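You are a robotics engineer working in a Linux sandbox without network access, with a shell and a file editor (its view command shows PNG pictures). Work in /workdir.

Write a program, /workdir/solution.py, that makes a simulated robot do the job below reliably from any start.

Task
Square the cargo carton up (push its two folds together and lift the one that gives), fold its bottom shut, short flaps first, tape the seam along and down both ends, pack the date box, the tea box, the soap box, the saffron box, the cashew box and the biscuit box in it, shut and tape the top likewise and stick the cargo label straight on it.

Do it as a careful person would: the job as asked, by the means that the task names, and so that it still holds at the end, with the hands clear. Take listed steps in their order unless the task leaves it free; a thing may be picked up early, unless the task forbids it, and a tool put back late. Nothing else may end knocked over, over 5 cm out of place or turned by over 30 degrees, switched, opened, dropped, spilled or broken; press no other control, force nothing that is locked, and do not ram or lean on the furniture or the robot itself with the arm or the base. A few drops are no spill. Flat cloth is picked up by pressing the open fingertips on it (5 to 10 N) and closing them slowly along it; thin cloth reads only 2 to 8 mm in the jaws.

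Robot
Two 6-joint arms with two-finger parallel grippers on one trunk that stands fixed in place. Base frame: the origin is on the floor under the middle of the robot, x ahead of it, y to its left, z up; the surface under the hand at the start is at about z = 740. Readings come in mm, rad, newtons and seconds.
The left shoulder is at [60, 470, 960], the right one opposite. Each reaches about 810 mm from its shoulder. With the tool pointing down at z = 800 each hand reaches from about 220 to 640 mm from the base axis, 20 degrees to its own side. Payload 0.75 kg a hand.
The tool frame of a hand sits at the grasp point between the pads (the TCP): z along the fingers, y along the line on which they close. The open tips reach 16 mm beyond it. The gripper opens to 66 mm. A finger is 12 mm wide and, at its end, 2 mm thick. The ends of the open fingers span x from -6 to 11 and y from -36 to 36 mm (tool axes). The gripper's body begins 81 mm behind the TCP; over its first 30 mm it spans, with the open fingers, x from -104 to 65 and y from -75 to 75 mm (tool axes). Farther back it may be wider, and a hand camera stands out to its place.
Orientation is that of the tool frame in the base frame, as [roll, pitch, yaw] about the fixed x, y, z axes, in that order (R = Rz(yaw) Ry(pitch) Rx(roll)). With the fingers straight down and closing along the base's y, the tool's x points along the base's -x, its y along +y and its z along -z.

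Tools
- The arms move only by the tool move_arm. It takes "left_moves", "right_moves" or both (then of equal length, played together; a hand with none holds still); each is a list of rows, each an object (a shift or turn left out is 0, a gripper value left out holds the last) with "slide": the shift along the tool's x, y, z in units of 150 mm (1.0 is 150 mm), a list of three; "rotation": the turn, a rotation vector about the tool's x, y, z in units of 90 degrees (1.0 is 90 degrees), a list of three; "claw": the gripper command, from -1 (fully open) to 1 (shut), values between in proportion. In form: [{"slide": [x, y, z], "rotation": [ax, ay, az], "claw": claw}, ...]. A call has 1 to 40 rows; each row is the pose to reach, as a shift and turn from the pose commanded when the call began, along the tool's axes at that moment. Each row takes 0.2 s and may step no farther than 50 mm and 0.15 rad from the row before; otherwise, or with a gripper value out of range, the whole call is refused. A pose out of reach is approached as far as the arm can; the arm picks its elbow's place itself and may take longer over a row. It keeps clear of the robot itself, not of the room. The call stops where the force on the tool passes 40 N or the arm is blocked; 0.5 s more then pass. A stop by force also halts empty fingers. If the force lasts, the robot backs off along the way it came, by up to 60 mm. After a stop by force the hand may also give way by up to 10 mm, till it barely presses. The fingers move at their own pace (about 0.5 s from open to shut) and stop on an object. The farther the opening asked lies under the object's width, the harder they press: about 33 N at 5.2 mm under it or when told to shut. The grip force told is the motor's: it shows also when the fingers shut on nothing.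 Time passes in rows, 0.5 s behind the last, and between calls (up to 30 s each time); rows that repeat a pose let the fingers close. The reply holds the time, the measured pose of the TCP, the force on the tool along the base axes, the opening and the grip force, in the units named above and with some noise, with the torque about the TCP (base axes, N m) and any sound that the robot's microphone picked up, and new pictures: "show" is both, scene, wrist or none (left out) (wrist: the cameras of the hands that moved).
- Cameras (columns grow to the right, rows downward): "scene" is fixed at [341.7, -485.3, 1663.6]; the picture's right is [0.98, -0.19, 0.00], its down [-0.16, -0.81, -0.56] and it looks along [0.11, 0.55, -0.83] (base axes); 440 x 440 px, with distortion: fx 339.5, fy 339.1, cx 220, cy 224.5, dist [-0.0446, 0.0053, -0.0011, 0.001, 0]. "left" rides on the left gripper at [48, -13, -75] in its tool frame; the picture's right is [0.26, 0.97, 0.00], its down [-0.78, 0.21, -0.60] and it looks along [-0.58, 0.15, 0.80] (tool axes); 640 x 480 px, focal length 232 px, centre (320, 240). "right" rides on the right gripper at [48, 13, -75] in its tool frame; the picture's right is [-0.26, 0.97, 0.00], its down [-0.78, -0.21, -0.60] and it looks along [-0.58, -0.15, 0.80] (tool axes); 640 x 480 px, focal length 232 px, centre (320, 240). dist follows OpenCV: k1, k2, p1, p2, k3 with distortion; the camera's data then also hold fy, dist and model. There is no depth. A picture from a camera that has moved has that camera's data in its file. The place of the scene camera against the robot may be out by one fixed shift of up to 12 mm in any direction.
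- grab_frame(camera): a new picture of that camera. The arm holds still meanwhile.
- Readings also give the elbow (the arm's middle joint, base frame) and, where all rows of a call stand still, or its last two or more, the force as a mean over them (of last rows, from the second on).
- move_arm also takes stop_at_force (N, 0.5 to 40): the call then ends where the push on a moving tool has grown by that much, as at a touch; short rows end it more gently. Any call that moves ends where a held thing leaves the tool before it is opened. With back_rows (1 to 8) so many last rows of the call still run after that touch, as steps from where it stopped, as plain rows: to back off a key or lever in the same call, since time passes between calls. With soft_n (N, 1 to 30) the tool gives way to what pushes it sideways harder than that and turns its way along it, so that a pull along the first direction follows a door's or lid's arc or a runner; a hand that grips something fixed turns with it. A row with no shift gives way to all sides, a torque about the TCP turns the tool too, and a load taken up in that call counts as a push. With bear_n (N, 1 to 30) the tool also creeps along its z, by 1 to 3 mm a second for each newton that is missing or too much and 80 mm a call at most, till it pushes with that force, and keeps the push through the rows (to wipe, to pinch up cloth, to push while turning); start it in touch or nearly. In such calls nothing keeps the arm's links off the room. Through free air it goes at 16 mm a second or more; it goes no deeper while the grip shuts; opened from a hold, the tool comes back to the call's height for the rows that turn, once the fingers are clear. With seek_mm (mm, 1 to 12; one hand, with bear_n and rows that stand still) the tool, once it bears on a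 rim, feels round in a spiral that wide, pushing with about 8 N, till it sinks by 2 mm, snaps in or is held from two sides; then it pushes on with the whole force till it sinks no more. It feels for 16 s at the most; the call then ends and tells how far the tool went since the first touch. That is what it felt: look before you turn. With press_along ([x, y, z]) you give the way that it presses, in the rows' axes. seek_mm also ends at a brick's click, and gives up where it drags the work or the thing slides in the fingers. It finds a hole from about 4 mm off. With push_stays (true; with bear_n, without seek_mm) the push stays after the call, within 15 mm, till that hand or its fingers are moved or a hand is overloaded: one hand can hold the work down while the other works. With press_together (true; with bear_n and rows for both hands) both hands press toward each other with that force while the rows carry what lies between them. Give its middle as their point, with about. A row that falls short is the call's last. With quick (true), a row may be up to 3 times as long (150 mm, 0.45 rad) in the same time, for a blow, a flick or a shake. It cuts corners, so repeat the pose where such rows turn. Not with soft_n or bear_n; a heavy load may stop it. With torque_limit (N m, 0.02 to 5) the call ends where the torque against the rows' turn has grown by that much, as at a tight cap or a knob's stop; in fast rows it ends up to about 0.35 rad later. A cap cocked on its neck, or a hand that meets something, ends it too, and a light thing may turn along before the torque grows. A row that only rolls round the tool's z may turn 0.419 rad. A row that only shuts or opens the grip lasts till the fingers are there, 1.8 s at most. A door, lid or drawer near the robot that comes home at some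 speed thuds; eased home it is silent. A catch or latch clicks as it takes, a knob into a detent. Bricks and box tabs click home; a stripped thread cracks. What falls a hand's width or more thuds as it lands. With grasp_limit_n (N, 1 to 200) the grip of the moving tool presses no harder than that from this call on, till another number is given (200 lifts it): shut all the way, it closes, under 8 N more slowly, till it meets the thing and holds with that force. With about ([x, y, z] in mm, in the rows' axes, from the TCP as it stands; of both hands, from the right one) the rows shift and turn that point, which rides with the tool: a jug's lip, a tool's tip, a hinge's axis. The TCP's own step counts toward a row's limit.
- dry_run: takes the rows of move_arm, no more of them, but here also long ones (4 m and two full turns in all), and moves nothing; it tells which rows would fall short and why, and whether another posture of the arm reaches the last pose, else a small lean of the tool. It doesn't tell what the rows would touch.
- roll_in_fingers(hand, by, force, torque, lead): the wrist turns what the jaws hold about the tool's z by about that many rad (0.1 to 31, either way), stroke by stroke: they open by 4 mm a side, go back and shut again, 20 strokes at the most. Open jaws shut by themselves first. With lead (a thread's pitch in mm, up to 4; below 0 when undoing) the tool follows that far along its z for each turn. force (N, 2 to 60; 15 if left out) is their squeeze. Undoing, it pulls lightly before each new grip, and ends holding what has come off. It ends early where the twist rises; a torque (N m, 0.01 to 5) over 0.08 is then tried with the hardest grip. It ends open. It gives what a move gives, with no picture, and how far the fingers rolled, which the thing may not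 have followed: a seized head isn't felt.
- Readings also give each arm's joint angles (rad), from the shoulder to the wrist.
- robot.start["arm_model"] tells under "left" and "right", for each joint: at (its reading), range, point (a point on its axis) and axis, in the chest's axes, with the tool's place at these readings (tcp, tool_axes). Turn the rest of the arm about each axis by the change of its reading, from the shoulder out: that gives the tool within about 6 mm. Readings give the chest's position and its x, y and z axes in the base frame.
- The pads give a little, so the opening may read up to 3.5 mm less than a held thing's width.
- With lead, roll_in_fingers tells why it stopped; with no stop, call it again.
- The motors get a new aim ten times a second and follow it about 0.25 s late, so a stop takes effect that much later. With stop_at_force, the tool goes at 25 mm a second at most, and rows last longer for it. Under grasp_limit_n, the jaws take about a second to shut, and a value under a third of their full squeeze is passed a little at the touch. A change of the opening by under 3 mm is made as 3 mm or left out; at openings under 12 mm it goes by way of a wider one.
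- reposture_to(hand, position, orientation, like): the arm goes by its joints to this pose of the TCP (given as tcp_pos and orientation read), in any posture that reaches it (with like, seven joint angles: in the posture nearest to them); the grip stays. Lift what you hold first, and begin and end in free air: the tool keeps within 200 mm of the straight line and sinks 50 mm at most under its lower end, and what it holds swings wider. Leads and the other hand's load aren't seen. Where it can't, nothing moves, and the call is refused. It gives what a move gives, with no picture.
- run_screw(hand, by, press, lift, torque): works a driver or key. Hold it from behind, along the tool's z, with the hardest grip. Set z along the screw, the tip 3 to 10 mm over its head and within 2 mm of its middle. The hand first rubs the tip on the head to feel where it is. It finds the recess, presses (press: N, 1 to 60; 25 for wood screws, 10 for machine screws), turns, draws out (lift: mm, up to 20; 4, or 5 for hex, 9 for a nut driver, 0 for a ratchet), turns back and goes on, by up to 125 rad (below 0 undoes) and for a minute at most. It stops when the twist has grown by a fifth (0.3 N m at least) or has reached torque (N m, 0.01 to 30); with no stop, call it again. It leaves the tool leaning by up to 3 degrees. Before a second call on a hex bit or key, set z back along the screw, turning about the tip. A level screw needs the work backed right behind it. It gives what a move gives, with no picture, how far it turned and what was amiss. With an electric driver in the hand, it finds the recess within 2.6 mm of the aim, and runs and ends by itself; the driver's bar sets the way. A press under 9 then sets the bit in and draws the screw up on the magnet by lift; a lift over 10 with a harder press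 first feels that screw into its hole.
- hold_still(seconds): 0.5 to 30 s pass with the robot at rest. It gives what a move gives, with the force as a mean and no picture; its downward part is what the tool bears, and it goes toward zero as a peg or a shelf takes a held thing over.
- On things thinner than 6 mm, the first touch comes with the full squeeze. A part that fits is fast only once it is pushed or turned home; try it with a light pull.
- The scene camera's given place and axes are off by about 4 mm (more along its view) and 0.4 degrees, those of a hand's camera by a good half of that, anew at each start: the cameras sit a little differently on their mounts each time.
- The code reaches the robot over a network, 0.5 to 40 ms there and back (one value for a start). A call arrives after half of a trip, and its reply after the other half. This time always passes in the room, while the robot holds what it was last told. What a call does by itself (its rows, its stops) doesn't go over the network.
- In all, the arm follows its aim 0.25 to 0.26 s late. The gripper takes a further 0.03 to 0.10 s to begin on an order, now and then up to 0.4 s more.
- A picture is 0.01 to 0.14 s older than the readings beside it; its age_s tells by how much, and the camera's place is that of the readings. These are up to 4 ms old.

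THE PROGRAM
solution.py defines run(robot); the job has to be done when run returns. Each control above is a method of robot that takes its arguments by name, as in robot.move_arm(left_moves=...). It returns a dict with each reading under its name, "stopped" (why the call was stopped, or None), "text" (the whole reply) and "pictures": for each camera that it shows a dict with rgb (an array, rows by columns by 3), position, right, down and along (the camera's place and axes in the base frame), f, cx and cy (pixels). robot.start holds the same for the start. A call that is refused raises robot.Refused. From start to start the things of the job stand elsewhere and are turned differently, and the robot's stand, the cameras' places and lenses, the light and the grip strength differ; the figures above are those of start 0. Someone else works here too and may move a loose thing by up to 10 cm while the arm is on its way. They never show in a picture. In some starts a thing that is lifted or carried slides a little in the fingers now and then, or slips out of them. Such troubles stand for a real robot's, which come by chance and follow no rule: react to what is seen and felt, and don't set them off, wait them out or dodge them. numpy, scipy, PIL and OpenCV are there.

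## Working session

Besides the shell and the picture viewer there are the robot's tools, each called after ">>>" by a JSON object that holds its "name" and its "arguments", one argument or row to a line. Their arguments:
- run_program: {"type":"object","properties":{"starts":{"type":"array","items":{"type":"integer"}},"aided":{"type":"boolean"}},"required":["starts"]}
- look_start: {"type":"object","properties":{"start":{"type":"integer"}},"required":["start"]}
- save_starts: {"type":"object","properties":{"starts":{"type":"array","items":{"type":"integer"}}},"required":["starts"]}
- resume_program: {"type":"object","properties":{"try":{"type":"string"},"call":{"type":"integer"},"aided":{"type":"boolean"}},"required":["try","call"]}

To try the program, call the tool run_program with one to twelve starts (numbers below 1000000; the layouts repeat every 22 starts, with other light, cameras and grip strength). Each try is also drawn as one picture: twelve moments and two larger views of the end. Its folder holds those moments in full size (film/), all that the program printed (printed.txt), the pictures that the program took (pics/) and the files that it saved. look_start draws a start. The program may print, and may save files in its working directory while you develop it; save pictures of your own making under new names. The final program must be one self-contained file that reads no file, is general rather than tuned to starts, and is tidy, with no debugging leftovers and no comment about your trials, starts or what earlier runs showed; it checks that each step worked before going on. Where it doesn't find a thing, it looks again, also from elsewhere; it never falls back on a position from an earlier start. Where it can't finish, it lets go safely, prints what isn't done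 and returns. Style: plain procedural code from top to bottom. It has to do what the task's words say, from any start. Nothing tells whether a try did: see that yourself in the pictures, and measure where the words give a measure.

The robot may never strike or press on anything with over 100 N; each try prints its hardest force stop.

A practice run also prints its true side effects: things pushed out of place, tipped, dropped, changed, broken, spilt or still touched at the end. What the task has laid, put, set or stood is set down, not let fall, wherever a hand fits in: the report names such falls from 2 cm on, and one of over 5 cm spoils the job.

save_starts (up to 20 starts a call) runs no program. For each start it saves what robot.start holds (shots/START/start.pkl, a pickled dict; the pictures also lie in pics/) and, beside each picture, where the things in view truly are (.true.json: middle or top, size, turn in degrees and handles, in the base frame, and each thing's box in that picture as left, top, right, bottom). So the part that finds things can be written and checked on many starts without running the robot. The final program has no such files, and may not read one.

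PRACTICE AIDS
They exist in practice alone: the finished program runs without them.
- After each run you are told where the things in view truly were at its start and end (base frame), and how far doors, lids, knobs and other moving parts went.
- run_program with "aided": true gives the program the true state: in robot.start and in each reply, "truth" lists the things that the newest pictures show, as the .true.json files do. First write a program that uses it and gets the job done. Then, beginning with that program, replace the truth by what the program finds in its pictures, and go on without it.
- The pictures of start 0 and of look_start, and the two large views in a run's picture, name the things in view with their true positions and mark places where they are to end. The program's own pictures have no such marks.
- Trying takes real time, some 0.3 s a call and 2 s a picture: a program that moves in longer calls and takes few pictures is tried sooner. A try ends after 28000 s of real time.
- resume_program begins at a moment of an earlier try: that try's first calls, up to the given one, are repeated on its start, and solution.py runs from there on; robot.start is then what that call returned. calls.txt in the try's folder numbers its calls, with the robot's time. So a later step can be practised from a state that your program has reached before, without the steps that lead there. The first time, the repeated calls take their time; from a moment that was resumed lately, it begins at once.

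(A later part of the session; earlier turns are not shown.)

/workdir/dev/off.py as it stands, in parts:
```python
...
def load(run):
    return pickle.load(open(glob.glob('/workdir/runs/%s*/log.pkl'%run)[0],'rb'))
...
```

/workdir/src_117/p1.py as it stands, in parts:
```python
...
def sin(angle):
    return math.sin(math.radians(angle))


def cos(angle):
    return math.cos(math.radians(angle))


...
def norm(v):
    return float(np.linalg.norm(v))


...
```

>>> {"name": "run_program", "arguments": {
  "starts": [20,21,42,43,200,201,202,203,204,205,206,207]
}}

```text
start 20: the program ran to its end; ended at 1126 s after 492 calls; force stops 0; side effects: none; picture: runs/117_start20/film.png
truly, at the start (base frame, mm): cargo carton middle [439.0, 153.0, 742.0], turned -100.0 degrees; date box middle [391.0, 388.0, 758.0], turned -61.0 degrees; cargo carton inside top [396.0, 161.0, 828.0], turned -100.0 degrees; tea box middle [372.0, 505.0, 760.0], turned 17.0 degrees; soap box middle [686.0, 483.0, 755.0], turned -165.0 degrees; saffron box middle [568.0, 436.0, 751.0], turned 22.0 degrees; cashew box middle [731.0, 336.0, 759.0], turned -92.0 degrees; biscuit box middle [596.0, 323.0, 757.0], turned -136.0 degrees; cargo label middle [379.0, -295.0, 815.0], turned -70.0 degrees; cargo carton back bottom flap middle [317.0, 2.0, 752.0], turned to 0.0 degrees (shut 90.0, open 0.0); cargo carton back wall middle [410.0, -14.0, 752.0], turned to 178.0 degrees (shut 90.0, open 0.0); cargo carton front bottom flap middle [347.0, 169.0, 742.0], turned to 0.0 degrees (shut 90.0, open 0.0); cargo carton left bottom flap middle [357.0, 203.0, 749.0], turned to 0.0 degrees (shut 90.0, open 0.0); cargo carton back top flap middle [502.0, -31.0, 752.0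], turned to 0.0 degrees (shut 90.0, open 0.0); cargo carton left wall middle [446.0, 187.0, 749.0], turned to 2.0 degrees (shut 90.0, open 0.0); cargo carton front top flap middle [532.0, 137.0, 742.0], turned to 0.0 degrees (shut 90.0, open 0.0)
truly, at the end (base frame, mm): cargo carton middle [445.0, 30.0, 792.0], turned -33.0 degrees; cargo label middle [374.0, -80.0, 845.0], turned 58.0 degrees; label feeder middle [403.0, -286.0, 777.0], turned -70.0 degrees; cargo carton back wall middle [351.0, -116.0, 792.0], turned to 90.5 degrees (shut 90.0, open 0.0); cargo carton back top flap middle [375.0, -80.0, 843.0], turned to 90.2 degrees (shut 90.0, open 0.0); red tape gun middle [583.0, -314.0, 769.0], turned 82.0 degrees; cargo carton right top flap middle [464.0, -86.0, 839.0], turned to 90.0 degrees (shut 90.0, open 0.0); cargo carton right wall middle [500.0, -110.0, 792.0], turned to 89.5 degrees (shut 90.0, open 0.0)
truly, parts that move: cargo carton back bottom flap turns from 90 (shut) to 0 (open) degrees: 0 at the start, -2.7 to 90.3 on the way, 90 at the end; cargo carton back wall turns from 90 (shut) to 0 (open) degrees: 178 at the start, 45 to 178 on the way, 90.5 at the end; cargo carton front bottom flap turns from 90 (shut) to 0 (open) degrees: 0 at the start, -1.5 to 90.3 on the way, 90 at the end; cargo carton left bottom flap turns from 90 (shut) to 0 (open) degrees: 0 at the start, 0 to 109.2 on the way, 89.7 at the end; cargo carton back top flap turns from 90 (shut) to 0 (open) degrees: 0 at the start, -2.2 to 90.3 on the way, 90.2 at the end; cargo carton left wall turns from 90 (shut) to 0 (open) degrees: 2 at the start, 2 to 109.8 on the way, 89.5 at the end; cargo carton front top flap turns from 90 (shut) to 0 (open) degrees: 0 at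 the start, 0 to 90.3 on the way, 90.2 at the end; cargo carton left top flap turns from 90 (shut) to 0 (open) degrees: 0 at the start, 0 to 110.2 on the way, 90 at the end
The carton is packed, taped and labelled.

start 21: the program ran to its end; ended at 1042 s after 478 calls; force stops 0; side effects: none; picture: runs/117_start21/film.png
truly, at the start (base frame, mm): cargo carton middle [470.0, 135.0, 742.0], turned -90.0 degrees; date box middle [329.0, 341.0, 758.0], turned -93.0 degrees; tea box middle [386.0, 504.0, 760.0], turned -139.0 degrees; soap box middle [451.0, 349.0, 755.0], turned 174.0 degrees; saffron box middle [551.0, 522.0, 751.0], turned -87.0 degrees; cashew box middle [651.0, 165.0, 759.0], turned -85.0 degrees; biscuit box middle [638.0, 405.0, 757.0], turned 150.0 degrees; cargo label middle [370.0, -265.0, 815.0], turned -90.0 degrees; cargo carton back bottom flap middle [376.0, -35.0, 752.0], turned to 0.0 degrees (shut 90.0, open 0.0); cargo carton right bottom flap middle [380.0, -70.0, 745.0], turned to -0.0 degrees (shut 90.0, open 0.0); cargo carton back wall middle [470.0, -35.0, 752.0], turned to 178.0 degrees (shut 90.0, open 0.0); cargo carton front bottom flap middle [376.0, 135.0, 742.0], turned to 0.0 degrees (shut 90.0, open 0.0); cargo carton right wall middle [470.0, -70.0, 745.0], turned to 2.0 degrees (shut 90.0, open 0.0); cargo carton left bottom flap middle [380.0, 170.0, 749.0], turned to 0.0 degrees (shut 90.0, open 0.0); label feeder middle [396.0, -265.0, 777.0], turned -90.0 degrees; cargo carton left wall middle [470.0, 170.0, 749.0], turned to 2.0 degrees (shut 90.0, open 0.0)
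truly, at the end (base frame, mm): cargo label middle [378.0, -77.0, 845.0], turned 58.0 degrees; label feeder middle [396.0, -265.0, 777.0], turned -90.0 degrees; cargo carton back wall middle [356.0, -117.0, 792.0], turned to 90.5 degrees (shut 90.0, open 0.0); cargo carton back top flap middle [379.0, -80.0, 843.0], turned to 90.2 degrees (shut 90.0, open 0.0); red tape gun middle [630.0, -376.0, 769.0], turned 81.0 degrees; cargo carton right top flap middle [469.0, -85.0, 839.0], turned to 90.0 degrees (shut 90.0, open 0.0); cargo carton right wall middle [505.0, -108.0, 792.0], turned to 89.5 degrees (shut 90.0, open 0.0)
truly, parts that move: cargo carton back bottom flap turns from 90 (shut) to 0 (open) degrees: 0 at the start, -2.5 to 90.3 on the way, 90 at the end; cargo carton right bottom flap turns from 90 (shut) to 0 (open) degrees: -0 at the start, -0 to 111 on the way, 89.7 at the end; cargo carton back wall turns from 90 (shut) to 0 (open) degrees: 178 at the start, 45 to 178 on the way, 90.5 at the end; cargo carton front bottom flap turns from 90 (shut) to 0 (open) degrees: 0 at the start, -1.5 to 90.3 on the way, 90 at the end; cargo carton right wall turns from 90 (shut) to 0 (open) degrees: 2 at the start, 2 to 135 on the way, 89.5 at the end; cargo carton left bottom flap turns from 90 (shut) to 0 (open) degrees: 0 at the start, 0 to 113.8 on the way, 89.7 at the end; cargo carton left wall turns from 90 (shut) to 0 (open) degrees: 2 at the start, 2 to 135 on the way, 89.5 at the end; cargo carton left top flap turns from 90 (shut) to 0 (open) degrees: 0 at the start, 0 to 107.6 on the way, 90 at the end
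The carton is packed, taped and labelled.

start 42: the program ran to its end; ended at 1170 s after 491 calls; force stops 0; side effects: none; picture: runs/117_start42/film.png
truly, at the start (base frame, mm): cargo carton middle [439.0, 153.0, 742.0], turned -100.0 degrees; date box middle [391.0, 388.0, 758.0], turned -61.0 degrees; cargo carton inside top [396.0, 160.0, 828.0], turned -100.0 degrees; tea box middle [373.0, 505.0, 760.0], turned 17.0 degrees; soap box middle [687.0, 483.0, 755.0], turned -165.0 degrees; saffron box middle [568.0, 435.0, 751.0], turned 22.0 degrees; cashew box middle [731.0, 336.0, 759.0], turned -92.0 degrees; biscuit box middle [596.0, 323.0, 757.0], turned -136.0 degrees; cargo label middle [379.0, -295.0, 815.0], turned -70.0 degrees; cargo carton back bottom flap middle [317.0, 2.0, 752.0], turned to 0.0 degrees (shut 90.0, open 0.0); cargo carton back wall middle [410.0, -15.0, 752.0], turned to 178.0 degrees (shut 90.0, open 0.0); cargo carton front bottom flap middle [347.0, 169.0, 742.0], turned to 0.0 degrees (shut 90.0, open 0.0); cargo carton left bottom flap middle [357.0, 203.0, 749.0], turned to 0.0 degrees (shut 90.0, open 0.0); cargo carton left wall middle [446.0, 187.0, 749.0], turned to 2.0 degrees (shut 90.0, open 0.0); cargo carton back top flap middle [502.0, -31.0, 752.0], turned to 0.0 degrees (shut 90.0, open 0.0); cargo carton front top flap middle [532.0, 136.0, 742.0], turned to 0.0 degrees (shut 90.0, open 0.0)
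truly, at the end (base frame, mm): cargo carton middle [444.0, 31.0, 792.0], turned -33.0 degrees; cargo label middle [370.0, -75.0, 845.0], turned 56.0 degrees; label feeder middle [403.0, -286.0, 777.0], turned -70.0 degrees; cargo carton back wall middle [350.0, -115.0, 792.0], turned to 90.4 degrees (shut 90.0, open 0.0); cargo carton back top flap middle [374.0, -79.0, 843.0], turned to 90.2 degrees (shut 90.0, open 0.0); red tape gun middle [586.0, -312.0, 769.0], turned 81.0 degrees; cargo carton right top flap middle [463.0, -85.0, 839.0], turned to 90.0 degrees (shut 90.0, open 0.0); cargo carton right wall middle [499.0, -108.0, 792.0], turned to 89.6 degrees (shut 90.0, open 0.0)
truly, parts that move: cargo carton back bottom flap turns from 90 (shut) to 0 (open) degrees: 0 at the start, -2.6 to 90.3 on the way, 90 at the end; cargo carton back wall turns from 90 (shut) to 0 (open) degrees: 178 at the start, 45 to 178 on the way, 90.4 at the end; cargo carton front bottom flap turns from 90 (shut) to 0 (open) degrees: 0 at the start, -1.5 to 90.3 on the way, 90 at the end; cargo carton left bottom flap turns from 90 (shut) to 0 (open) degrees: 0 at the start, 0 to 108.2 on the way, 89.7 at the end; cargo carton left wall turns from 90 (shut) to 0 (open) degrees: 2 at the start, 2 to 135 on the way, 89.6 at the end; cargo carton back top flap turns from 90 (shut) to 0 (open) degrees: 0 at the start, -2.7 to 90.3 on the way, 90.2 at the end; cargo carton front top flap turns from 90 (shut) to 0 (open) degrees: 0 at the start, 0 to 90.3 on the way, 90.2 at the end; cargo carton left top flap turns from 90 (shut) to 0 (open) degrees: 0 at the start, 0 to 111.2 on the way, 90 at the end
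The carton is packed, taped and labelled.

start 43: the program ran to its end; ended at 1099 s after 490 calls; force stops 0; side effects: none; picture: runs/117_start43/film.png
truly, at the start (base frame, mm): date box middle [329.0, 341.0, 758.0], turned -93.0 degrees; cargo carton inside top [425.0, 135.0, 828.0], turned -90.0 degrees; tea box middle [386.0, 504.0, 760.0], turned -139.0 degrees; soap box middle [451.0, 349.0, 755.0], turned 174.0 degrees; saffron box middle [551.0, 522.0, 751.0], turned -87.0 degrees; cashew box middle [651.0, 165.0, 759.0], turned -84.0 degrees; biscuit box middle [638.0, 405.0, 757.0], turned 150.0 degrees; cargo label middle [370.0, -265.0, 815.0], turned -90.0 degrees; cargo carton back bottom flap middle [376.0, -35.0, 752.0], turned to 0.0 degrees (shut 90.0, open 0.0); cargo carton front bottom flap middle [376.0, 135.0, 742.0], turned to 0.0 degrees (shut 90.0, open 0.0); cargo carton back wall middle [470.0, -35.0, 752.0], turned to 178.0 degrees (shut 90.0, open 0.0); cargo carton left bottom flap middle [380.0, 170.0, 749.0], turned to 0.0 degrees (shut 90.0, open 0.0); cargo carton left wall middle [470.0, 170.0, 749.0], turned to 2.0 degrees (shut 90.0, open 0.0); label feeder middle [396.0, -265.0, 777.0], turned -90.0 degrees; cargo carton back top flap middle [564.0, -35.0, 752.0], turned to 0.0 degrees (shut 90.0, open 0.0); cargo carton front top flap middle [564.0, 135.0, 742.0], turned to 0.0 degrees (shut 90.0, open 0.0)
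truly, at the end (base frame, mm): cargo label middle [377.0, -78.0, 845.0], turned 58.0 degrees; label feeder middle [396.0, -265.0, 777.0], turned -90.0 degrees; cargo carton back wall middle [357.0, -118.0, 792.0], turned to 90.5 degrees (shut 90.0, open 0.0); cargo carton back top flap middle [380.0, -82.0, 843.0], turned to 90.3 degrees (shut 90.0, open 0.0); red tape gun middle [626.0, -373.0, 769.0], turned 82.0 degrees; cargo carton right top flap middle [469.0, -87.0, 839.0], turned to 90.0 degrees (shut 90.0, open 0.0); cargo carton right wall middle [506.0, -110.0, 792.0], turned to 89.5 degrees (shut 90.0, open 0.0)
truly, parts that move: cargo carton back bottom flap turns from 90 (shut) to 0 (open) degrees: 0 at the start, -2.6 to 90.3 on the way, 90 at the end; cargo carton front bottom flap turns from 90 (shut) to 0 (open) degrees: 0 at the start, -1.5 to 90.3 on the way, 90 at the end; cargo carton back wall turns from 90 (shut) to 0 (open) degrees: 178 at the start, 45 to 178 on the way, 90.5 at the end; cargo carton left bottom flap turns from 90 (shut) to 0 (open) degrees: 0 at the start, 0 to 109.9 on the way, 89.7 at the end; cargo carton left wall turns from 90 (shut) to 0 (open) degrees: 2 at the start, 2 to 108 on the way, 89.5 at the end; cargo carton back top flap turns from 90 (shut) to 0 (open) degrees: 0 at the start, -5.8 to 90.3 on the way, 90.3 at the end; cargo carton front top flap turns from 90 (shut) to 0 (open) degrees: 0 at the start, 0 to 90.3 on the way, 90.2 at the end; cargo carton left top flap turns from 90 (shut) to 0 (open) degrees: 0 at the start, 0 to 111.7 on the way, 90 at the end
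The carton is packed, taped and labelled.

start 200: the program ran to its end; ended at 1216 s after 509 calls; force stops 0; side effects: none; picture: runs/117_start200/film.png
truly, at the start (base frame, mm): cargo carton middle [429.0, 113.0, 742.0], turned -90.0 degrees; date box middle [290.0, 383.0, 758.0], turned 61.0 degrees; cargo carton inside top [385.0, 113.0, 828.0], turned -90.0 degrees; tea box middle [294.0, 512.0, 760.0], turned -140.0 degrees; soap box middle [408.0, 487.0, 755.0], turned -170.0 degrees; saffron box middle [554.0, 280.0, 751.0], turned -179.0 degrees; cashew box middle [462.0, 308.0, 759.0], turned 63.0 degrees; biscuit box middle [582.0, 381.0, 757.0], turned -111.0 degrees; cargo label middle [302.0, -287.0, 815.0], turned -119.0 degrees; cargo carton back bottom flap middle [334.0, -56.0, 752.0], turned to 0.0 degrees (shut 90.0, open 0.0); cargo carton front bottom flap middle [335.0, 113.0, 742.0], turned to 0.0 degrees (shut 90.0, open 0.0); cargo carton left bottom flap middle [339.0, 149.0, 749.0], turned to 0.0 degrees (shut 90.0, open 0.0); cargo carton back wall middle [428.0, -57.0, 752.0], turned to 178.0 degrees (shut 90.0, open 0.0); cargo carton left wall middle [429.0, 148.0, 749.0], turned to 2.0 degrees (shut 90.0, open 0.0); cargo carton back top flap middle [522.0, -58.0, 752.0], turned to 0.0 degrees (shut 90.0, open 0.0); cargo carton front top flap middle [523.0, 112.0, 742.0], turned to 0.0 degrees (shut 90.0, open 0.0)
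truly, at the end (base frame, mm): cargo carton middle [449.0, 28.0, 792.0], turned -33.0 degrees; cargo label middle [374.0, -77.0, 845.0], turned 57.0 degrees; label feeder middle [325.0, -300.0, 777.0], turned -119.0 degrees; cargo carton back wall middle [355.0, -118.0, 792.0], turned to 90.5 degrees (shut 90.0, open 0.0); cargo carton back top flap middle [379.0, -82.0, 843.0], turned to 90.2 degrees (shut 90.0, open 0.0); cargo carton right top flap middle [468.0, -89.0, 839.0], turned to 90.0 degrees (shut 90.0, open 0.0); red tape gun middle [633.0, -385.0, 769.0], turned 66.0 degrees; cargo carton right wall middle [504.0, -112.0, 792.0], turned to 89.5 degrees (shut 90.0, open 0.0)
truly, parts that move: cargo carton back bottom flap turns from 90 (shut) to 0 (open) degrees: 0 at the start, -2.5 to 90.3 on the way, 90 at the end; cargo carton front bottom flap turns from 90 (shut) to 0 (open) degrees: 0 at the start, -1.5 to 90.3 on the way, 90 at the end; cargo carton left bottom flap turns from 90 (shut) to 0 (open) degrees: 0 at the start, 0 to 112 on the way, 89.7 at the end; cargo carton back wall turns from 90 (shut) to 0 (open) degrees: 178 at the start, 45 to 178 on the way, 90.5 at the end; cargo carton left wall turns from 90 (shut) to 0 (open) degrees: 2 at the start, 2 to 135 on the way, 89.5 at the end; cargo carton back top flap turns from 90 (shut) to 0 (open) degrees: 0 at the start, -1.6 to 90.3 on the way, 90.2 at the end; cargo carton front top flap turns from 90 (shut) to 0 (open) degrees: 0 at the start, 0 to 90.3 on the way, 90.2 at the end; cargo carton left top flap turns from 90 (shut) to 0 (open) degrees: 0 at the start, 0 to 112.3 on the way, 90 at the end
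The carton is packed, taped and labelled.

start 201: the program ran to its end; ended at 1096 s after 501 calls; force stops 0; side effects: none; picture: runs/117_start201/film.png
truly, at the start (base frame, mm): cargo carton middle [370.0, 135.0, 742.0], turned -90.0 degrees; date box middle [521.0, 504.0, 758.0], turned 2.0 degrees; cargo carton inside top [325.0, 135.0, 828.0], turned -90.0 degrees; tea box middle [239.0, 525.0, 760.0], turned 174.0 degrees; soap box middle [248.0, 326.0, 755.0], turned -170.0 degrees; saffron box middle [358.0, 539.0, 751.0], turned 24.0 degrees; cashew box middle [583.0, 352.0, 759.0], turned -19.0 degrees; biscuit box middle [385.0, 344.0, 757.0], turned 34.0 degrees; cargo label middle [270.0, -265.0, 815.0], turned -90.0 degrees; cargo carton back bottom flap middle [276.0, -35.0, 752.0], turned to 0.0 degrees (shut 90.0, open 0.0); cargo carton back wall middle [370.0, -35.0, 752.0], turned to 178.0 degrees (shut 90.0, open 0.0); cargo carton front bottom flap middle [276.0, 135.0, 742.0], turned to 0.0 degrees (shut 90.0, open 0.0); cargo carton left bottom flap middle [280.0, 170.0, 749.0], turned to 0.0 degrees (shut 90.0, open 0.0); cargo carton back top flap middle [464.0, -35.0, 752.0], turned to 0.0 degrees (shut 90.0, open 0.0); cargo carton left wall middle [370.0, 170.0, 749.0], turned to 2.0 degrees (shut 90.0, open 0.0); cargo carton front top flap middle [464.0, 135.0, 742.0], turned to 0.0 degrees (shut 90.0, open 0.0)
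truly, at the end (base frame, mm): cargo label middle [381.0, -83.0, 845.0], turned 58.0 degrees; label feeder middle [296.0, -265.0, 777.0], turned -90.0 degrees; red tape gun middle [522.0, -372.0, 769.0], turned 82.0 degrees; cargo carton back wall middle [360.0, -119.0, 792.0], turned to 90.5 degrees (shut 90.0, open 0.0); cargo carton back top flap middle [383.0, -82.0, 843.0], turned to 90.2 degrees (shut 90.0, open 0.0); cargo carton right top flap middle [472.0, -87.0, 839.0], turned to 90.0 degrees (shut 90.0, open 0.0); cargo carton right wall middle [509.0, -110.0, 792.0], turned to 89.5 degrees (shut 90.0, open 0.0)
truly, parts that move: cargo carton back bottom flap turns from 90 (shut) to 0 (open) degrees: 0 at the start, -2.6 to 90.3 on the way, 90 at the end; cargo carton back wall turns from 90 (shut) to 0 (open) degrees: 178 at the start, 45 to 178 on the way, 90.5 at the end; cargo carton front bottom flap turns from 90 (shut) to 0 (open) degrees: 0 at the start, -1.5 to 90.3 on the way, 90 at the end; cargo carton left bottom flap turns from 90 (shut) to 0 (open) degrees: 0 at the start, 0 to 111 on the way, 89.7 at the end; cargo carton back top flap turns from 90 (shut) to 0 (open) degrees: 0 at the start, -1.4 to 90.3 on the way, 90.2 at the end; cargo carton left wall turns from 90 (shut) to 0 (open) degrees: 2 at the start, 2 to 135 on the way, 89.5 at the end; cargo carton front top flap turns from 90 (shut) to 0 (open) degrees: 0 at the start, 0 to 90.3 on the way, 90.2 at the end; cargo carton left top flap turns from 90 (shut) to 0 (open) degrees: 0 at the start, 0 to 111.7 on the way, 90 at the end
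The carton is packed, taped and labelled.

start 202: the program ran to its end; ended at 1262 s after 544 calls; force stops 0; side effects: none; picture: runs/117_start202/film.png
truly, at the start (base frame, mm): cargo carton middle [420.0, 135.0, 742.0], turned -90.0 degrees; date box middle [324.0, 538.0, 758.0], turned -164.0 degrees; cargo carton inside top [375.0, 135.0, 828.0], turned -90.0 degrees; tea box middle [292.0, 448.0, 760.0], turned 0.0 degrees; soap box middle [536.0, 332.0, 755.0], turned 65.0 degrees; saffron box middle [446.0, 390.0, 751.0], turned 57.0 degrees; cashew box middle [449.0, 533.0, 759.0], turned -35.0 degrees; biscuit box middle [617.0, 482.0, 757.0], turned -31.0 degrees; cargo label middle [320.0, -265.0, 815.0], turned -90.0 degrees; cargo carton back bottom flap middle [326.0, -35.0, 752.0], turned to 0.0 degrees (shut 90.0, open 0.0); cargo carton left bottom flap middle [330.0, 170.0, 749.0], turned to 0.0 degrees (shut 90.0, open 0.0); cargo carton right bottom flap middle [330.0, -70.0, 745.0], turned to -0.0 degrees (shut 90.0, open 0.0); cargo carton left wall middle [420.0, 170.0, 749.0], turned to 2.0 degrees (shut 90.0, open 0.0); cargo carton back wall middle [420.0, -35.0, 752.0], turned to 178.0 degrees (shut 90.0, open 0.0); cargo carton front bottom flap middle [326.0, 135.0, 742.0], turned to 0.0 degrees (shut 90.0, open 0.0); cargo carton right wall middle [420.0, -70.0, 745.0], turned to 2.0 degrees (shut 90.0, open 0.0)
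truly, at the end (base frame, mm): cargo label middle [382.0, -77.0, 845.0], turned 57.0 degrees; label feeder middle [346.0, -265.0, 777.0], turned -90.0 degrees; red tape gun middle [574.0, -370.0, 769.0], turned 81.0 degrees; cargo carton back wall middle [362.0, -118.0, 792.0], turned to 90.6 degrees (shut 90.0, open 0.0); cargo carton back top flap middle [385.0, -82.0, 843.0], turned to 90.2 degrees (shut 90.0, open 0.0); cargo carton right top flap middle [474.0, -89.0, 839.0], turned to 90.0 degrees (shut 90.0, open 0.0)
truly, parts that move: cargo carton back bottom flap turns from 90 (shut) to 0 (open) degrees: 0 at the start, -2.6 to 90.3 on the way, 90 at the end; cargo carton left bottom flap turns from 90 (shut) to 0 (open) degrees: 0 at the start, 0 to 110.7 on the way, 89.7 at the end; cargo carton right bottom flap turns from 90 (shut) to 0 (open) degrees: -0 at the start, -0 to 108.4 on the way, 89.7 at the end; cargo carton left wall turns from 90 (shut) to 0 (open) degrees: 2 at the start, 2 to 103.3 on the way, 89.4 at the end; cargo carton back wall turns from 90 (shut) to 0 (open) degrees: 178 at the start, 45 to 178 on the way, 90.6 at the end; cargo carton front bottom flap turns from 90 (shut) to 0 (open) degrees: 0 at the start, -1.5 to 90.3 on the way, 90 at the end; cargo carton right wall turns from 90 (shut) to 0 (open) degrees: 2 at the start, 2 to 135 on the way, 89.4 at the end; cargo carton left top flap turns from 90 (shut) to 0 (open) degrees: 0 at the start, 0 to 107.3 on the way, 90 at the end
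The carton is packed, taped and labelled.

start 203: the program ran to its end; ended at 1214 s after 497 calls; force stops 0; side effects: none; picture: runs/117_start203/film.png
truly, at the start (base frame, mm): cargo carton middle [391.0, 111.0, 742.0], turned -79.0 degrees; date box middle [371.0, 381.0, 758.0], turned -1.0 degrees; cargo carton inside top [348.0, 102.0, 828.0], turned -79.0 degrees; tea box middle [385.0, 488.0, 760.0], turned -61.0 degrees; soap box middle [492.0, 331.0, 755.0], turned 116.0 degrees; saffron box middle [520.0, 480.0, 751.0], turned 95.0 degrees; cashew box middle [629.0, 328.0, 759.0], turned -159.0 degrees; biscuit box middle [660.0, 454.0, 757.0], turned 52.0 degrees; cargo label middle [411.0, -323.0, 815.0], turned -65.0 degrees; cargo carton front bottom flap middle [299.0, 93.0, 742.0], turned to 0.0 degrees (shut 90.0, open 0.0); cargo carton left bottom flap middle [296.0, 128.0, 749.0], turned to 0.0 degrees (shut 90.0, open 0.0); cargo carton back bottom flap middle [333.0, -74.0, 752.0], turned to 0.0 degrees (shut 90.0, open 0.0); cargo carton left wall middle [384.0, 146.0, 749.0], turned to 2.0 degrees (shut 90.0, open 0.0); cargo carton back wall middle [425.0, -55.0, 752.0], turned to 178.0 degrees (shut 90.0, open 0.0); cargo carton front top flap middle [483.0, 130.0, 742.0], turned to 0.0 degrees (shut 90.0, open 0.0); cargo carton left top flap middle [473.0, 163.0, 749.0], turned to 0.0 degrees (shut 90.0, open 0.0)
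truly, at the end (base frame, mm): cargo carton middle [445.0, 21.0, 792.0], turned -34.0 degrees; cargo label middle [373.0, -85.0, 845.0], turned 56.0 degrees; label feeder middle [434.0, -312.0, 777.0], turned -65.0 degrees; cargo carton back wall middle [350.0, -124.0, 792.0], turned to 90.5 degrees (shut 90.0, open 0.0); cargo carton back top flap middle [374.0, -88.0, 843.0], turned to 90.3 degrees (shut 90.0, open 0.0); cargo carton right top flap middle [462.0, -95.0, 839.0], turned to 90.0 degrees (shut 90.0, open 0.0); cargo carton right wall middle [499.0, -119.0, 792.0], turned to 89.5 degrees (shut 90.0, open 0.0)
truly, parts that move: cargo carton front bottom flap turns from 90 (shut) to 0 (open) degrees: 0 at the start, -1.5 to 90.3 on the way, 90 at the end; cargo carton left bottom flap turns from 90 (shut) to 0 (open) degrees: 0 at the start, 0 to 112.6 on the way, 89.7 at the end; cargo carton back bottom flap turns from 90 (shut) to 0 (open) degrees: 0 at the start, -2.6 to 90.3 on the way, 90 at the end; cargo carton left wall turns from 90 (shut) to 0 (open) degrees: 2 at the start, 2 to 107.7 on the way, 89.5 at the end; cargo carton back wall turns from 90 (shut) to 0 (open) degrees: 178 at the start, 45 to 178 on the way, 90.5 at the end; cargo carton front top flap turns from 90 (shut) to 0 (open) degrees: 0 at the start, 0 to 90.3 on the way, 90.2 at the end; cargo carton left top flap turns from 90 (shut) to 0 (open) degrees: 0 at the start, 0 to 113.6 on the way, 90 at the end; cargo carton back top flap turns from 90 (shut) to 0 (open) degrees: 0 at the start, -1.7 to 90.3 on the way, 90.3 at the end
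The carton is packed, taped and labelled.

start 204: the program ran to its end; ended at 1062 s after 476 calls; force stops 0; side effects: none; picture: runs/117_start204/film.png
truly, at the start (base frame, mm): cargo carton middle [370.0, 135.0, 742.0], turned -90.0 degrees; date box middle [316.0, 339.0, 758.0], turned 102.0 degrees; cargo carton inside top [325.0, 135.0, 828.0], turned -90.0 degrees; tea box middle [427.0, 528.0, 760.0], turned 2.0 degrees; soap box middle [300.0, 471.0, 755.0], turned -113.0 degrees; saffron box middle [415.0, 425.0, 751.0], turned -153.0 degrees; cashew box middle [538.0, 314.0, 759.0], turned -122.0 degrees; biscuit box middle [564.0, 505.0, 757.0], turned -43.0 degrees; cargo label middle [270.0, -265.0, 815.0], turned -90.0 degrees; cargo carton back bottom flap middle [276.0, -35.0, 752.0], turned to 0.0 degrees (shut 90.0, open 0.0); cargo carton front bottom flap middle [276.0, 135.0, 742.0], turned to 0.0 degrees (shut 90.0, open 0.0); cargo carton back wall middle [370.0, -35.0, 752.0], turned to 178.0 degrees (shut 90.0, open 0.0); cargo carton left bottom flap middle [280.0, 170.0, 749.0], turned to 0.0 degrees (shut 90.0, open 0.0); cargo carton left wall middle [370.0, 170.0, 749.0], turned to 2.0 degrees (shut 90.0, open 0.0); cargo carton back top flap middle [464.0, -35.0, 752.0], turned to 0.0 degrees (shut 90.0, open 0.0); cargo carton front top flap middle [464.0, 135.0, 742.0], turned to 0.0 degrees (shut 90.0, open 0.0)
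truly, at the end (base frame, mm): cargo label middle [379.0, -83.0, 845.0], turned 58.0 degrees; label feeder middle [296.0, -265.0, 777.0], turned -90.0 degrees; red tape gun middle [523.0, -370.0, 769.0], turned 80.0 degrees; cargo carton back wall middle [355.0, -123.0, 792.0], turned to 90.5 degrees (shut 90.0, open 0.0); cargo carton back top flap middle [378.0, -87.0, 843.0], turned to 90.2 degrees (shut 90.0, open 0.0); cargo carton right top flap middle [467.0, -93.0, 839.0], turned to 90.0 degrees (shut 90.0, open 0.0); cargo carton right wall middle [503.0, -116.0, 792.0], turned to 89.5 degrees (shut 90.0, open 0.0)
truly, parts that move: cargo carton back bottom flap turns from 90 (shut) to 0 (open) degrees: 0 at the start, -2.6 to 90.3 on the way, 90 at the end; cargo carton front bottom flap turns from 90 (shut) to 0 (open) degrees: 0 at the start, -1.5 to 90.3 on the way, 90 at the end; cargo carton back wall turns from 90 (shut) to 0 (open) degrees: 178 at the start, 45 to 178 on the way, 90.5 at the end; cargo carton left bottom flap turns from 90 (shut) to 0 (open) degrees: 0 at the start, 0 to 114.8 on the way, 89.7 at the end; cargo carton left wall turns from 90 (shut) to 0 (open) degrees: 2 at the start, 2 to 103.4 on the way, 89.5 at the end; cargo carton back top flap turns from 90 (shut) to 0 (open) degrees: 0 at the start, -3.2 to 90.3 on the way, 90.2 at the end; cargo carton front top flap turns from 90 (shut) to 0 (open) degrees: 0 at the start, -0.9 to 90.3 on the way, 90.2 at the end; cargo carton left top flap turns from 90 (shut) to 0 (open) degrees: 0 at the start, 0 to 113.9 on the way, 90 at the end
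The carton is packed, taped and labelled.

start 205: the program ran to its end; ended at 1098 s after 478 calls; force stops 0; side effects: none; picture: runs/117_start205/film.png
truly, at the start (base frame, mm): cargo carton middle [370.0, 135.0, 742.0], turned -90.0 degrees; date box middle [290.0, 411.0, 758.0], turned -66.0 degrees; cargo carton inside top [325.0, 135.0, 828.0], turned -90.0 degrees; tea box middle [267.0, 519.0, 760.0], turned -13.0 degrees; soap box middle [424.0, 399.0, 755.0], turned 39.0 degrees; saffron box middle [404.0, 505.0, 751.0], turned 114.0 degrees; cashew box middle [531.0, 314.0, 759.0], turned 1.0 degrees; biscuit box middle [526.0, 511.0, 757.0], turned 32.0 degrees; cargo label middle [270.0, -265.0, 815.0], turned -90.0 degrees; cargo carton back wall middle [370.0, -35.0, 752.0], turned to 178.0 degrees (shut 90.0, open 0.0); cargo carton back bottom flap middle [276.0, -35.0, 752.0], turned to 0.0 degrees (shut 90.0, open 0.0); cargo carton back top flap middle [464.0, -35.0, 752.0], turned to 0.0 degrees (shut 90.0, open 0.0); cargo carton front bottom flap middle [276.0, 135.0, 742.0], turned to 0.0 degrees (shut 90.0, open 0.0); cargo carton left wall middle [370.0, 170.0, 749.0], turned to 2.0 degrees (shut 90.0, open 0.0); cargo carton left bottom flap middle [280.0, 170.0, 749.0], turned to 0.0 degrees (shut 90.0, open 0.0); cargo carton front top flap middle [464.0, 135.0, 742.0], turned to 0.0 degrees (shut 90.0, open 0.0)
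truly, at the end (base frame, mm): cargo carton middle [439.0, 35.0, 792.0], turned -32.0 degrees; cargo label middle [372.0, -75.0, 845.0], turned 60.0 degrees; label feeder middle [296.0, -265.0, 777.0], turned -90.0 degrees; red tape gun middle [523.0, -375.0, 769.0], turned 81.0 degrees; cargo carton back wall middle [349.0, -113.0, 792.0], turned to 90.5 degrees (shut 90.0, open 0.0); cargo carton back top flap middle [371.0, -76.0, 843.0], turned to 90.2 degrees (shut 90.0, open 0.0); cargo carton right top flap middle [460.0, -80.0, 839.0], turned to 89.9 degrees (shut 90.0, open 0.0); cargo carton right wall middle [497.0, -103.0, 792.0], turned to 89.5 degrees (shut 90.0, open 0.0)
truly, parts that move: cargo carton back wall turns from 90 (shut) to 0 (open) degrees: 178 at the start, 45 to 178 on the way, 90.5 at the end; cargo carton back bottom flap turns from 90 (shut) to 0 (open) degrees: 0 at the start, -2.5 to 90.3 on the way, 90 at the end; cargo carton back top flap turns from 90 (shut) to 0 (open) degrees: 0 at the start, -2.3 to 90.3 on the way, 90.2 at the end; cargo carton front bottom flap turns from 90 (shut) to 0 (open) degrees: 0 at the start, -1.5 to 90.3 on the way, 90 at the end; cargo carton left wall turns from 90 (shut) to 0 (open) degrees: 2 at the start, 2 to 109.3 on the way, 89.5 at the end; cargo carton left bottom flap turns from 90 (shut) to 0 (open) degrees: 0 at the start, 0 to 107.4 on the way, 89.7 at the end; cargo carton front top flap turns from 90 (shut) to 0 (open) degrees: 0 at the start, 0 to 90.3 on the way, 90.2 at the end; cargo carton left top flap turns from 90 (shut) to 0 (open) degrees: 0 at the start, 0 to 110.4 on the way, 89.9 at the end
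The carton is packed, taped and labelled.

start 206: the program ran to its end; ended at 1070 s after 486 calls; force stops 0; side effects: none; picture: runs/117_start206/film.png
truly, at the start (base frame, mm): cargo carton middle [470.0, 135.0, 742.0], turned -90.0 degrees; date box middle [332.0, 373.0, 758.0], turned -104.0 degrees; cargo carton inside top [425.0, 135.0, 828.0], turned -90.0 degrees; tea box middle [381.0, 504.0, 760.0], turned -41.0 degrees; soap box middle [436.0, 312.0, 755.0], turned -176.0 degrees; saffron box middle [507.0, 466.0, 751.0], turned -133.0 degrees; cashew box middle [668.0, 293.0, 759.0], turned -91.0 degrees; biscuit box middle [719.0, 415.0, 757.0], turned 42.0 degrees; cargo label middle [370.0, -265.0, 815.0], turned -90.0 degrees; cargo carton back bottom flap middle [376.0, -35.0, 752.0], turned to 0.0 degrees (shut 90.0, open 0.0); cargo carton front bottom flap middle [376.0, 135.0, 742.0], turned to 0.0 degrees (shut 90.0, open 0.0); cargo carton back wall middle [470.0, -35.0, 752.0], turned to 178.0 degrees (shut 90.0, open 0.0); cargo carton left bottom flap middle [380.0, 170.0, 749.0], turned to 0.0 degrees (shut 90.0, open 0.0); cargo carton left wall middle [470.0, 170.0, 749.0], turned to 2.0 degrees (shut 90.0, open 0.0); label feeder middle [396.0, -265.0, 777.0], turned -90.0 degrees; cargo carton back top flap middle [564.0, -35.0, 752.0], turned to 0.0 degrees (shut 90.0, open 0.0)
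truly, at the end (base frame, mm): cargo label middle [374.0, -78.0, 845.0], turned 58.0 degrees; label feeder middle [396.0, -265.0, 777.0], turned -90.0 degrees; cargo carton back wall middle [353.0, -120.0, 792.0], turned to 90.6 degrees (shut 90.0, open 0.0); cargo carton back top flap middle [377.0, -83.0, 843.0], turned to 90.3 degrees (shut 90.0, open 0.0); cargo carton right top flap middle [466.0, -88.0, 839.0], turned to 90.0 degrees (shut 90.0, open 0.0); red tape gun middle [629.0, -370.0, 769.0], turned 91.0 degrees; cargo carton right wall middle [502.0, -111.0, 792.0], turned to 89.4 degrees (shut 90.0, open 0.0)
truly, parts that move: cargo carton back bottom flap turns from 90 (shut) to 0 (open) degrees: 0 at the start, -2.4 to 90.3 on the way, 90 at the end; cargo carton front bottom flap turns from 90 (shut) to 0 (open) degrees: 0 at the start, -1.5 to 90.3 on the way, 90 at the end; cargo carton back wall turns from 90 (shut) to 0 (open) degrees: 178 at the start, 45 to 178 on the way, 90.6 at the end; cargo carton left bottom flap turns from 90 (shut) to 0 (open) degrees: 0 at the start, 0 to 114.1 on the way, 89.7 at the end; cargo carton left wall turns from 90 (shut) to 0 (open) degrees: 2 at the start, 2 to 108.8 on the way, 89.4 at the end; cargo carton back top flap turns from 90 (shut) to 0 (open) degrees: 0 at the start, -4.4 to 90.3 on the way, 90.3 at the end; cargo carton left top flap turns from 90 (shut) to 0 (open) degrees: 0 at the start, 0 to 114.4 on the way, 90 at the end; cargo carton front top flap turns from 90 (shut) to 0 (open) degrees: 0 at the start, -1 to 90.3 on the way, 90.2 at the end
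The carton is packed, taped and labelled.

start 207: the program ran to its end; ended at 1448 s after 585 calls; force stops 0; side effects: none; picture: runs/117_start207/film.png
truly, at the start (base frame, mm): cargo carton middle [470.0, 135.0, 742.0], turned -90.0 degrees; date box middle [371.0, 329.0, 758.0], turned -19.0 degrees; cargo carton inside top [425.0, 135.0, 828.0], turned -90.0 degrees; tea box middle [377.0, 463.0, 760.0], turned 9.0 degrees; soap box middle [562.0, 521.0, 755.0], turned 177.0 degrees; saffron box middle [665.0, 215.0, 751.0], turned 65.0 degrees; cashew box middle [525.0, 334.0, 759.0], turned -3.0 degrees; biscuit box middle [581.0, 437.0, 757.0], turned 15.0 degrees; cargo label middle [370.0, -265.0, 815.0], turned -90.0 degrees; cargo carton back bottom flap middle [376.0, -35.0, 752.0], turned to 0.0 degrees (shut 90.0, open 0.0); cargo carton front bottom flap middle [376.0, 135.0, 742.0], turned to 0.0 degrees (shut 90.0, open 0.0); cargo carton left bottom flap middle [380.0, 170.0, 749.0], turned to 0.0 degrees (shut 90.0, open 0.0); cargo carton back wall middle [470.0, -35.0, 752.0], turned to 178.0 degrees (shut 90.0, open 0.0); cargo carton left wall middle [470.0, 170.0, 749.0], turned to 2.0 degrees (shut 90.0, open 0.0); cargo carton back top flap middle [564.0, -35.0, 752.0], turned to 0.0 degrees (shut 90.0, open 0.0); label feeder middle [396.0, -265.0, 777.0], turned -90.0 degrees
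truly, at the end (base frame, mm): cargo carton middle [447.0, 31.0, 792.0], turned -33.0 degrees; cargo label middle [375.0, -74.0, 845.0], turned 57.0 degrees; label feeder middle [396.0, -265.0, 777.0], turned -90.0 degrees; cargo carton back wall middle [354.0, -116.0, 792.0], turned to 90.5 degrees (shut 90.0, open 0.0); cargo carton back top flap middle [377.0, -79.0, 843.0], turned to 90.2 degrees (shut 90.0, open 0.0); red tape gun middle [625.0, -375.0, 769.0], turned 81.0 degrees; cargo carton right top flap middle [466.0, -85.0, 839.0], turned to 90.0 degrees (shut 90.0, open 0.0)
truly, parts that move: cargo carton back bottom flap turns from 90 (shut) to 0 (open) degrees: 0 at the start, -2.4 to 90.3 on the way, 90 at the end; cargo carton front bottom flap turns from 90 (shut) to 0 (open) degrees: 0 at the start, -1.5 to 90.3 on the way, 90 at the end; cargo carton left bottom flap turns from 90 (shut) to 0 (open) degrees: 0 at the start, 0 to 108.5 on the way, 89.7 at the end; cargo carton back wall turns from 90 (shut) to 0 (open) degrees: 178 at the start, 45 to 178 on the way, 90.5 at the end; cargo carton left wall turns from 90 (shut) to 0 (open) degrees: 2 at the start, 2 to 135 on the way, 89.5 at the end; cargo carton back top flap turns from 90 (shut) to 0 (open) degrees: 0 at the start, -1.9 to 90.3 on the way, 90.2 at the end; cargo carton left top flap turns from 90 (shut) to 0 (open) degrees: 0 at the start, 0 to 109.8 on the way, 90 at the end; cargo carton front top flap turns from 90 (shut) to 0 (open) degrees: 0 at the start, 0 to 90.3 on the way, 90.2 at the end
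The carton is packed, taped and labelled.
```

```bash
cd /workdir; cmp solution.py runs/117_start20/solution.py && echo same; cat dev/ends.py; ls runs/117_start207/pics | wc -l; ls runs/117_start207/pics | tail -5; awk '{$1="";$2="";$3="";print}' runs/117_start*/calls.txt | sort | uniq -c | sort -rn | head; python dev/ends.py 117 left 1
```

```text
same
"""Sheet of the last hand pictures of the tries of a run."""
import sys, glob, os, re
import numpy as np, cv2
run = sys.argv[1]; cam = sys.argv[2] if len(sys.argv) > 2 else 'left'; back = int(sys.argv[3]) if len(sys.argv) > 3 else 1
tiles = []
for d in sorted(glob.glob(f'/workdir/runs/{run}_start*'), key=lambda s: int(s.split('start')[-1])):
    fs = sorted(glob.glob(d + f'/pics/*_{cam}.png'), key=lambda s: int(os.path.basename(s).split('_')[0]))
    im = cv2.imread(fs[-back])
    im = cv2.resize(im, (480, 360), interpolation=cv2.INTER_AREA)
    cv2.putText(im, d.split('start')[-1] + ' ' + os.path.basename(fs[-back]), (5, 20), 0, 0.6, (0, 255, 255), 2)
    tiles.append(im)
while len(tiles) % 4: tiles.append(tiles[0] * 0)
cv2.imwrite('/workdir/v.png', np.vstack([np.hstack(tiles[i:i + 4]) for i in range(0, len(tiles), 4)]))
444
617_scene.png
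618_left.json
618_left.png
619_right.json
619_right.png
   3802    move_arm
   2186    grab_frame
     39    hold_still
```

View /workdir/v.png

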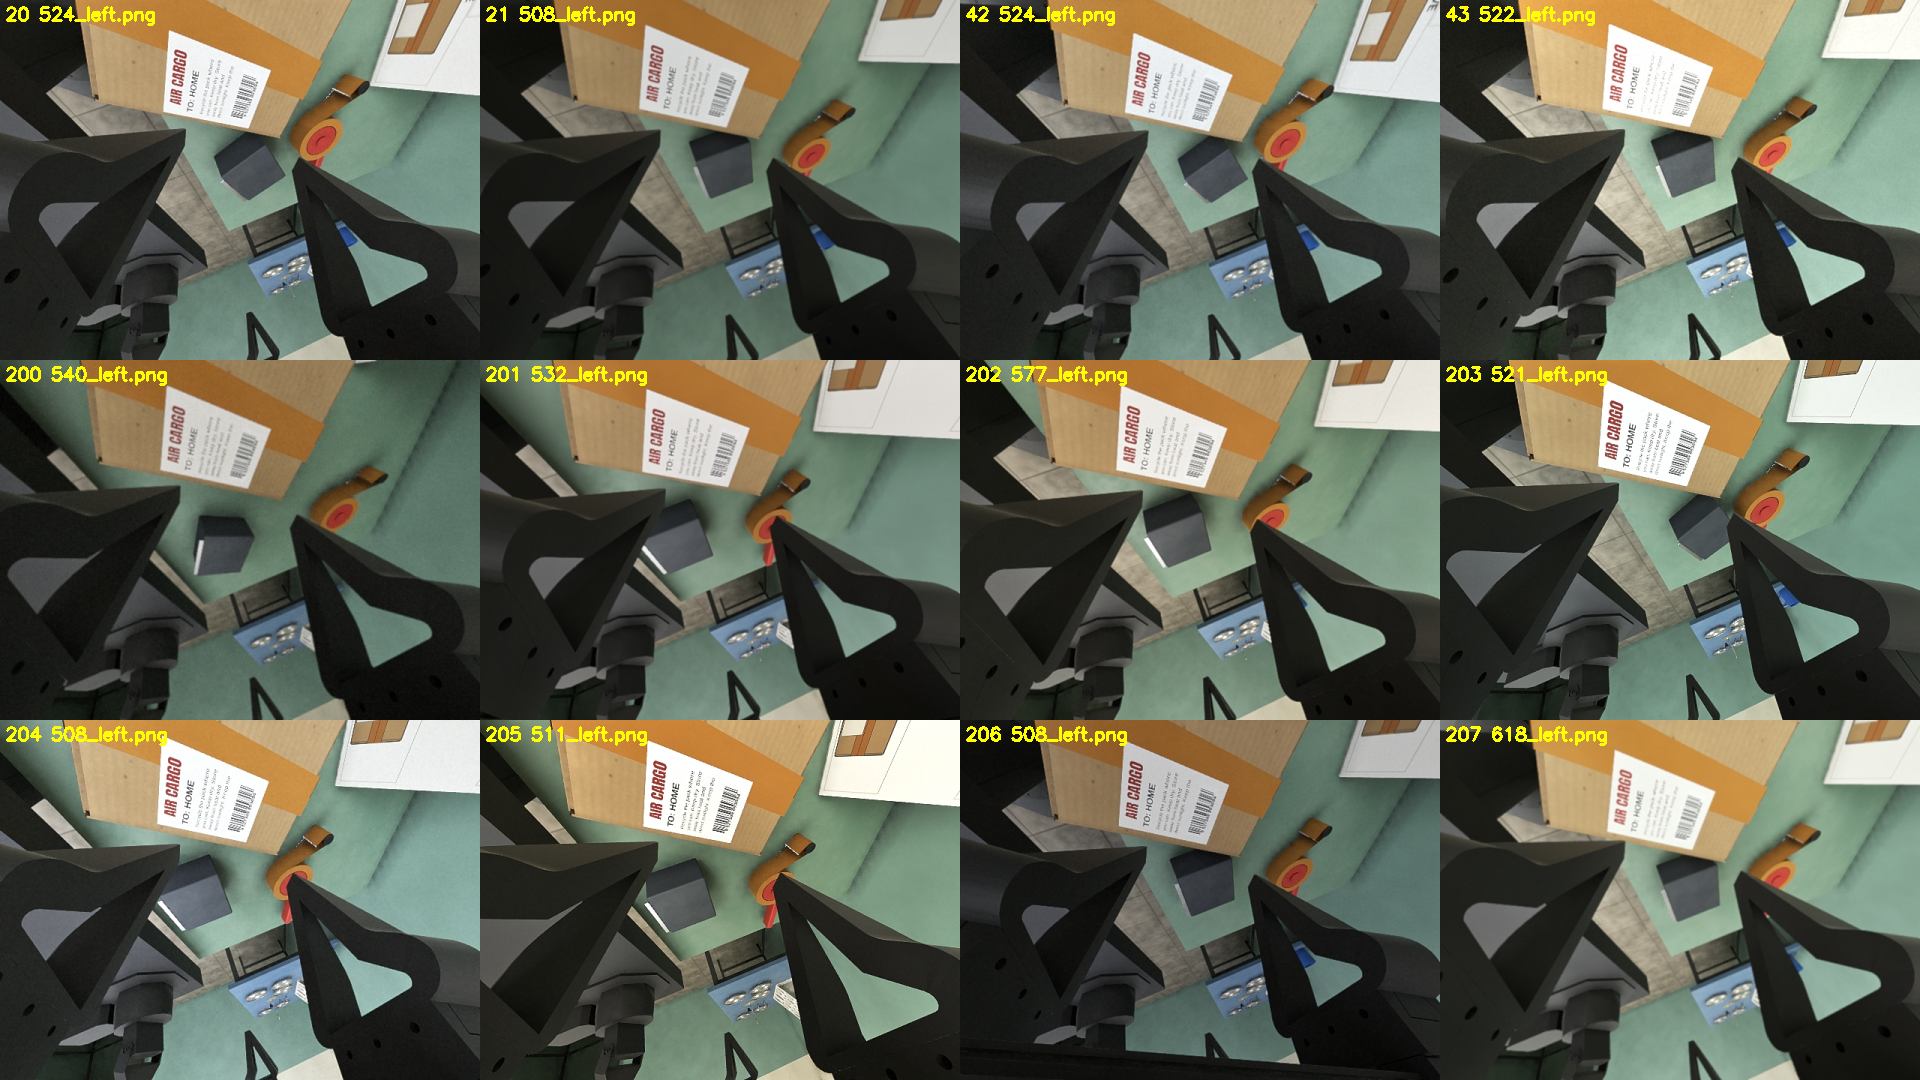

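```bash
cd /workdir; cat > dev/chk.py <<'EOF'
import glob,json,os,sys,numpy as np,cv2
run=sys.argv[1]
def rz(a): a=np.radians(a); return np.array([[np.cos(a),-np.sin(a),0],[np.sin(a),np.cos(a),0],[0,0,1]])
inside=[];ends=[]
def tile(f,t,size,crop=None):
    im=cv2.imread(f)
    if crop is not None: im=im[crop[1]:crop[3],crop[0]:crop[2]]
    im=cv2.resize(im,size,interpolation=cv2.INTER_AREA); cv2.putText(im,t,(4,16),0,0.5,(0,255,255),2); return im
for d in sorted(glob.glob(f'/workdir/runs/{run}_start*'),key=lambda s:int(s.split('start')[-1])):
    s=d.split('start')[-1]; P=[]
    for f in sorted(glob.glob(d+'/pics/*.json'),key=lambda s:int(os.path.basename(s).split('_')[0])):
        if 'true' in f or 'scene' in f: continue
        j=json.load(open(f)); P.append((int(os.path.basename(f).split('_')[0]),'left' if 'left' in f else 'right',np.array(j['position']),np.array(j['along']),f[:-4]+'png',j))
    ins=[p for p in P if p[1]=='left' and np.linalg.norm(p[2]-[410,93,1045])<48 and p[3][2]<-0.7 and p[3][1]<-0.45]
    ins=[p for p in ins if np.linalg.norm(p[2]-np.median([q[2] for q in ins],0))<15]
    T={}
    for name,z in (('bottom',929),('top',845)):
        for cam,sg in (('left',1),('right',-1)):
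            eye=np.array([399,-40,z])+rz(147)@[250*sg,-70*sg,110]; tg=np.array([399,-40,z])+rz(147)@[123*sg,0,-15]
            c=[p for p in P if p[1]==cam and np.linalg.norm(p[2]-eye)<75 and (p[0]<ins[0][0])==(name=='bottom') and p[0]>130 and p[3]@((tg-p[2])/np.linalg.norm(tg-p[2]))>0.75]
            T[name,cam]=c
            if c:
                p=c[-1]; j=p[5]; q=(tg-p[2])@np.column_stack([j['right'],j['down'],j['along']]); u=(q[:2]/q[2]*232+[320,240]).astype(int)
                u=np.clip(u,120,[520,360]); ends.append(tile(p[4],'%s %s %s'%(s,name,cam[0]),(230,230),(u[0]-120,u[1]-120,u[0]+120,u[1]+120)))
            else: ends.append(np.zeros((230,230,3),np.uint8))
    print(s,'inside',len(ins),np.diff([p[0] for p in ins]),'first',ins[0][0],'tape views',[len(v) for v in T.values()],'last',P[-1][0]-ins[-1][0])
    inside.append(tile(ins[-1][4],s,(440,330)))
cv2.imwrite('/workdir/v.png',np.vstack([np.hstack(inside[i:i+4]) for i in range(0,12,4)]))
cv2.imwrite('/workdir/v2.png',np.vstack([np.hstack(ends[i:i+8]) for i in range(0,48,8)]))
EOF
python dev/chk.py 117
```

```text
20 inside 7 [25 19 19 19 28 19] first 255 tape views [2, 2, 2, 2] last 141
21 inside 7 [19 19 19 19 19 19] first 250 tape views [2, 2, 2, 2] last 145
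42 inside 7 [19 19 19 19 28 19] first 255 tape views [2, 2, 2, 2] last 147
43 inside 7 [19 19 19 19 19 19] first 267 tape views [2, 2, 2, 2] last 142
200 inside 7 [19 19 19 19 19 19] first 259 tape views [2, 2, 2, 2] last 168
201 inside 7 [30 19 29 19 19 19] first 253 tape views [2, 2, 2, 2] last 145
202 inside 7 [19 19 19 19 19 19] first 320 tape views [4, 4, 2, 2] last 144
203 inside 7 [19 19 19 19 19 19] first 267 tape views [2, 2, 2, 2] last 150
204 inside 7 [19 19 19 19 19 19] first 253 tape views [2, 2, 2, 2] last 142
205 inside 7 [19 19 19 19 19 19] first 253 tape views [2, 2, 2, 2] last 145
206 inside 7 [19 19 19 19 19 19] first 252 tape views [2, 2, 2, 2] last 152
207 inside 7 [19 19 19 28 19 19] first 351 tape views [4, 7, 2, 2] last 145
```

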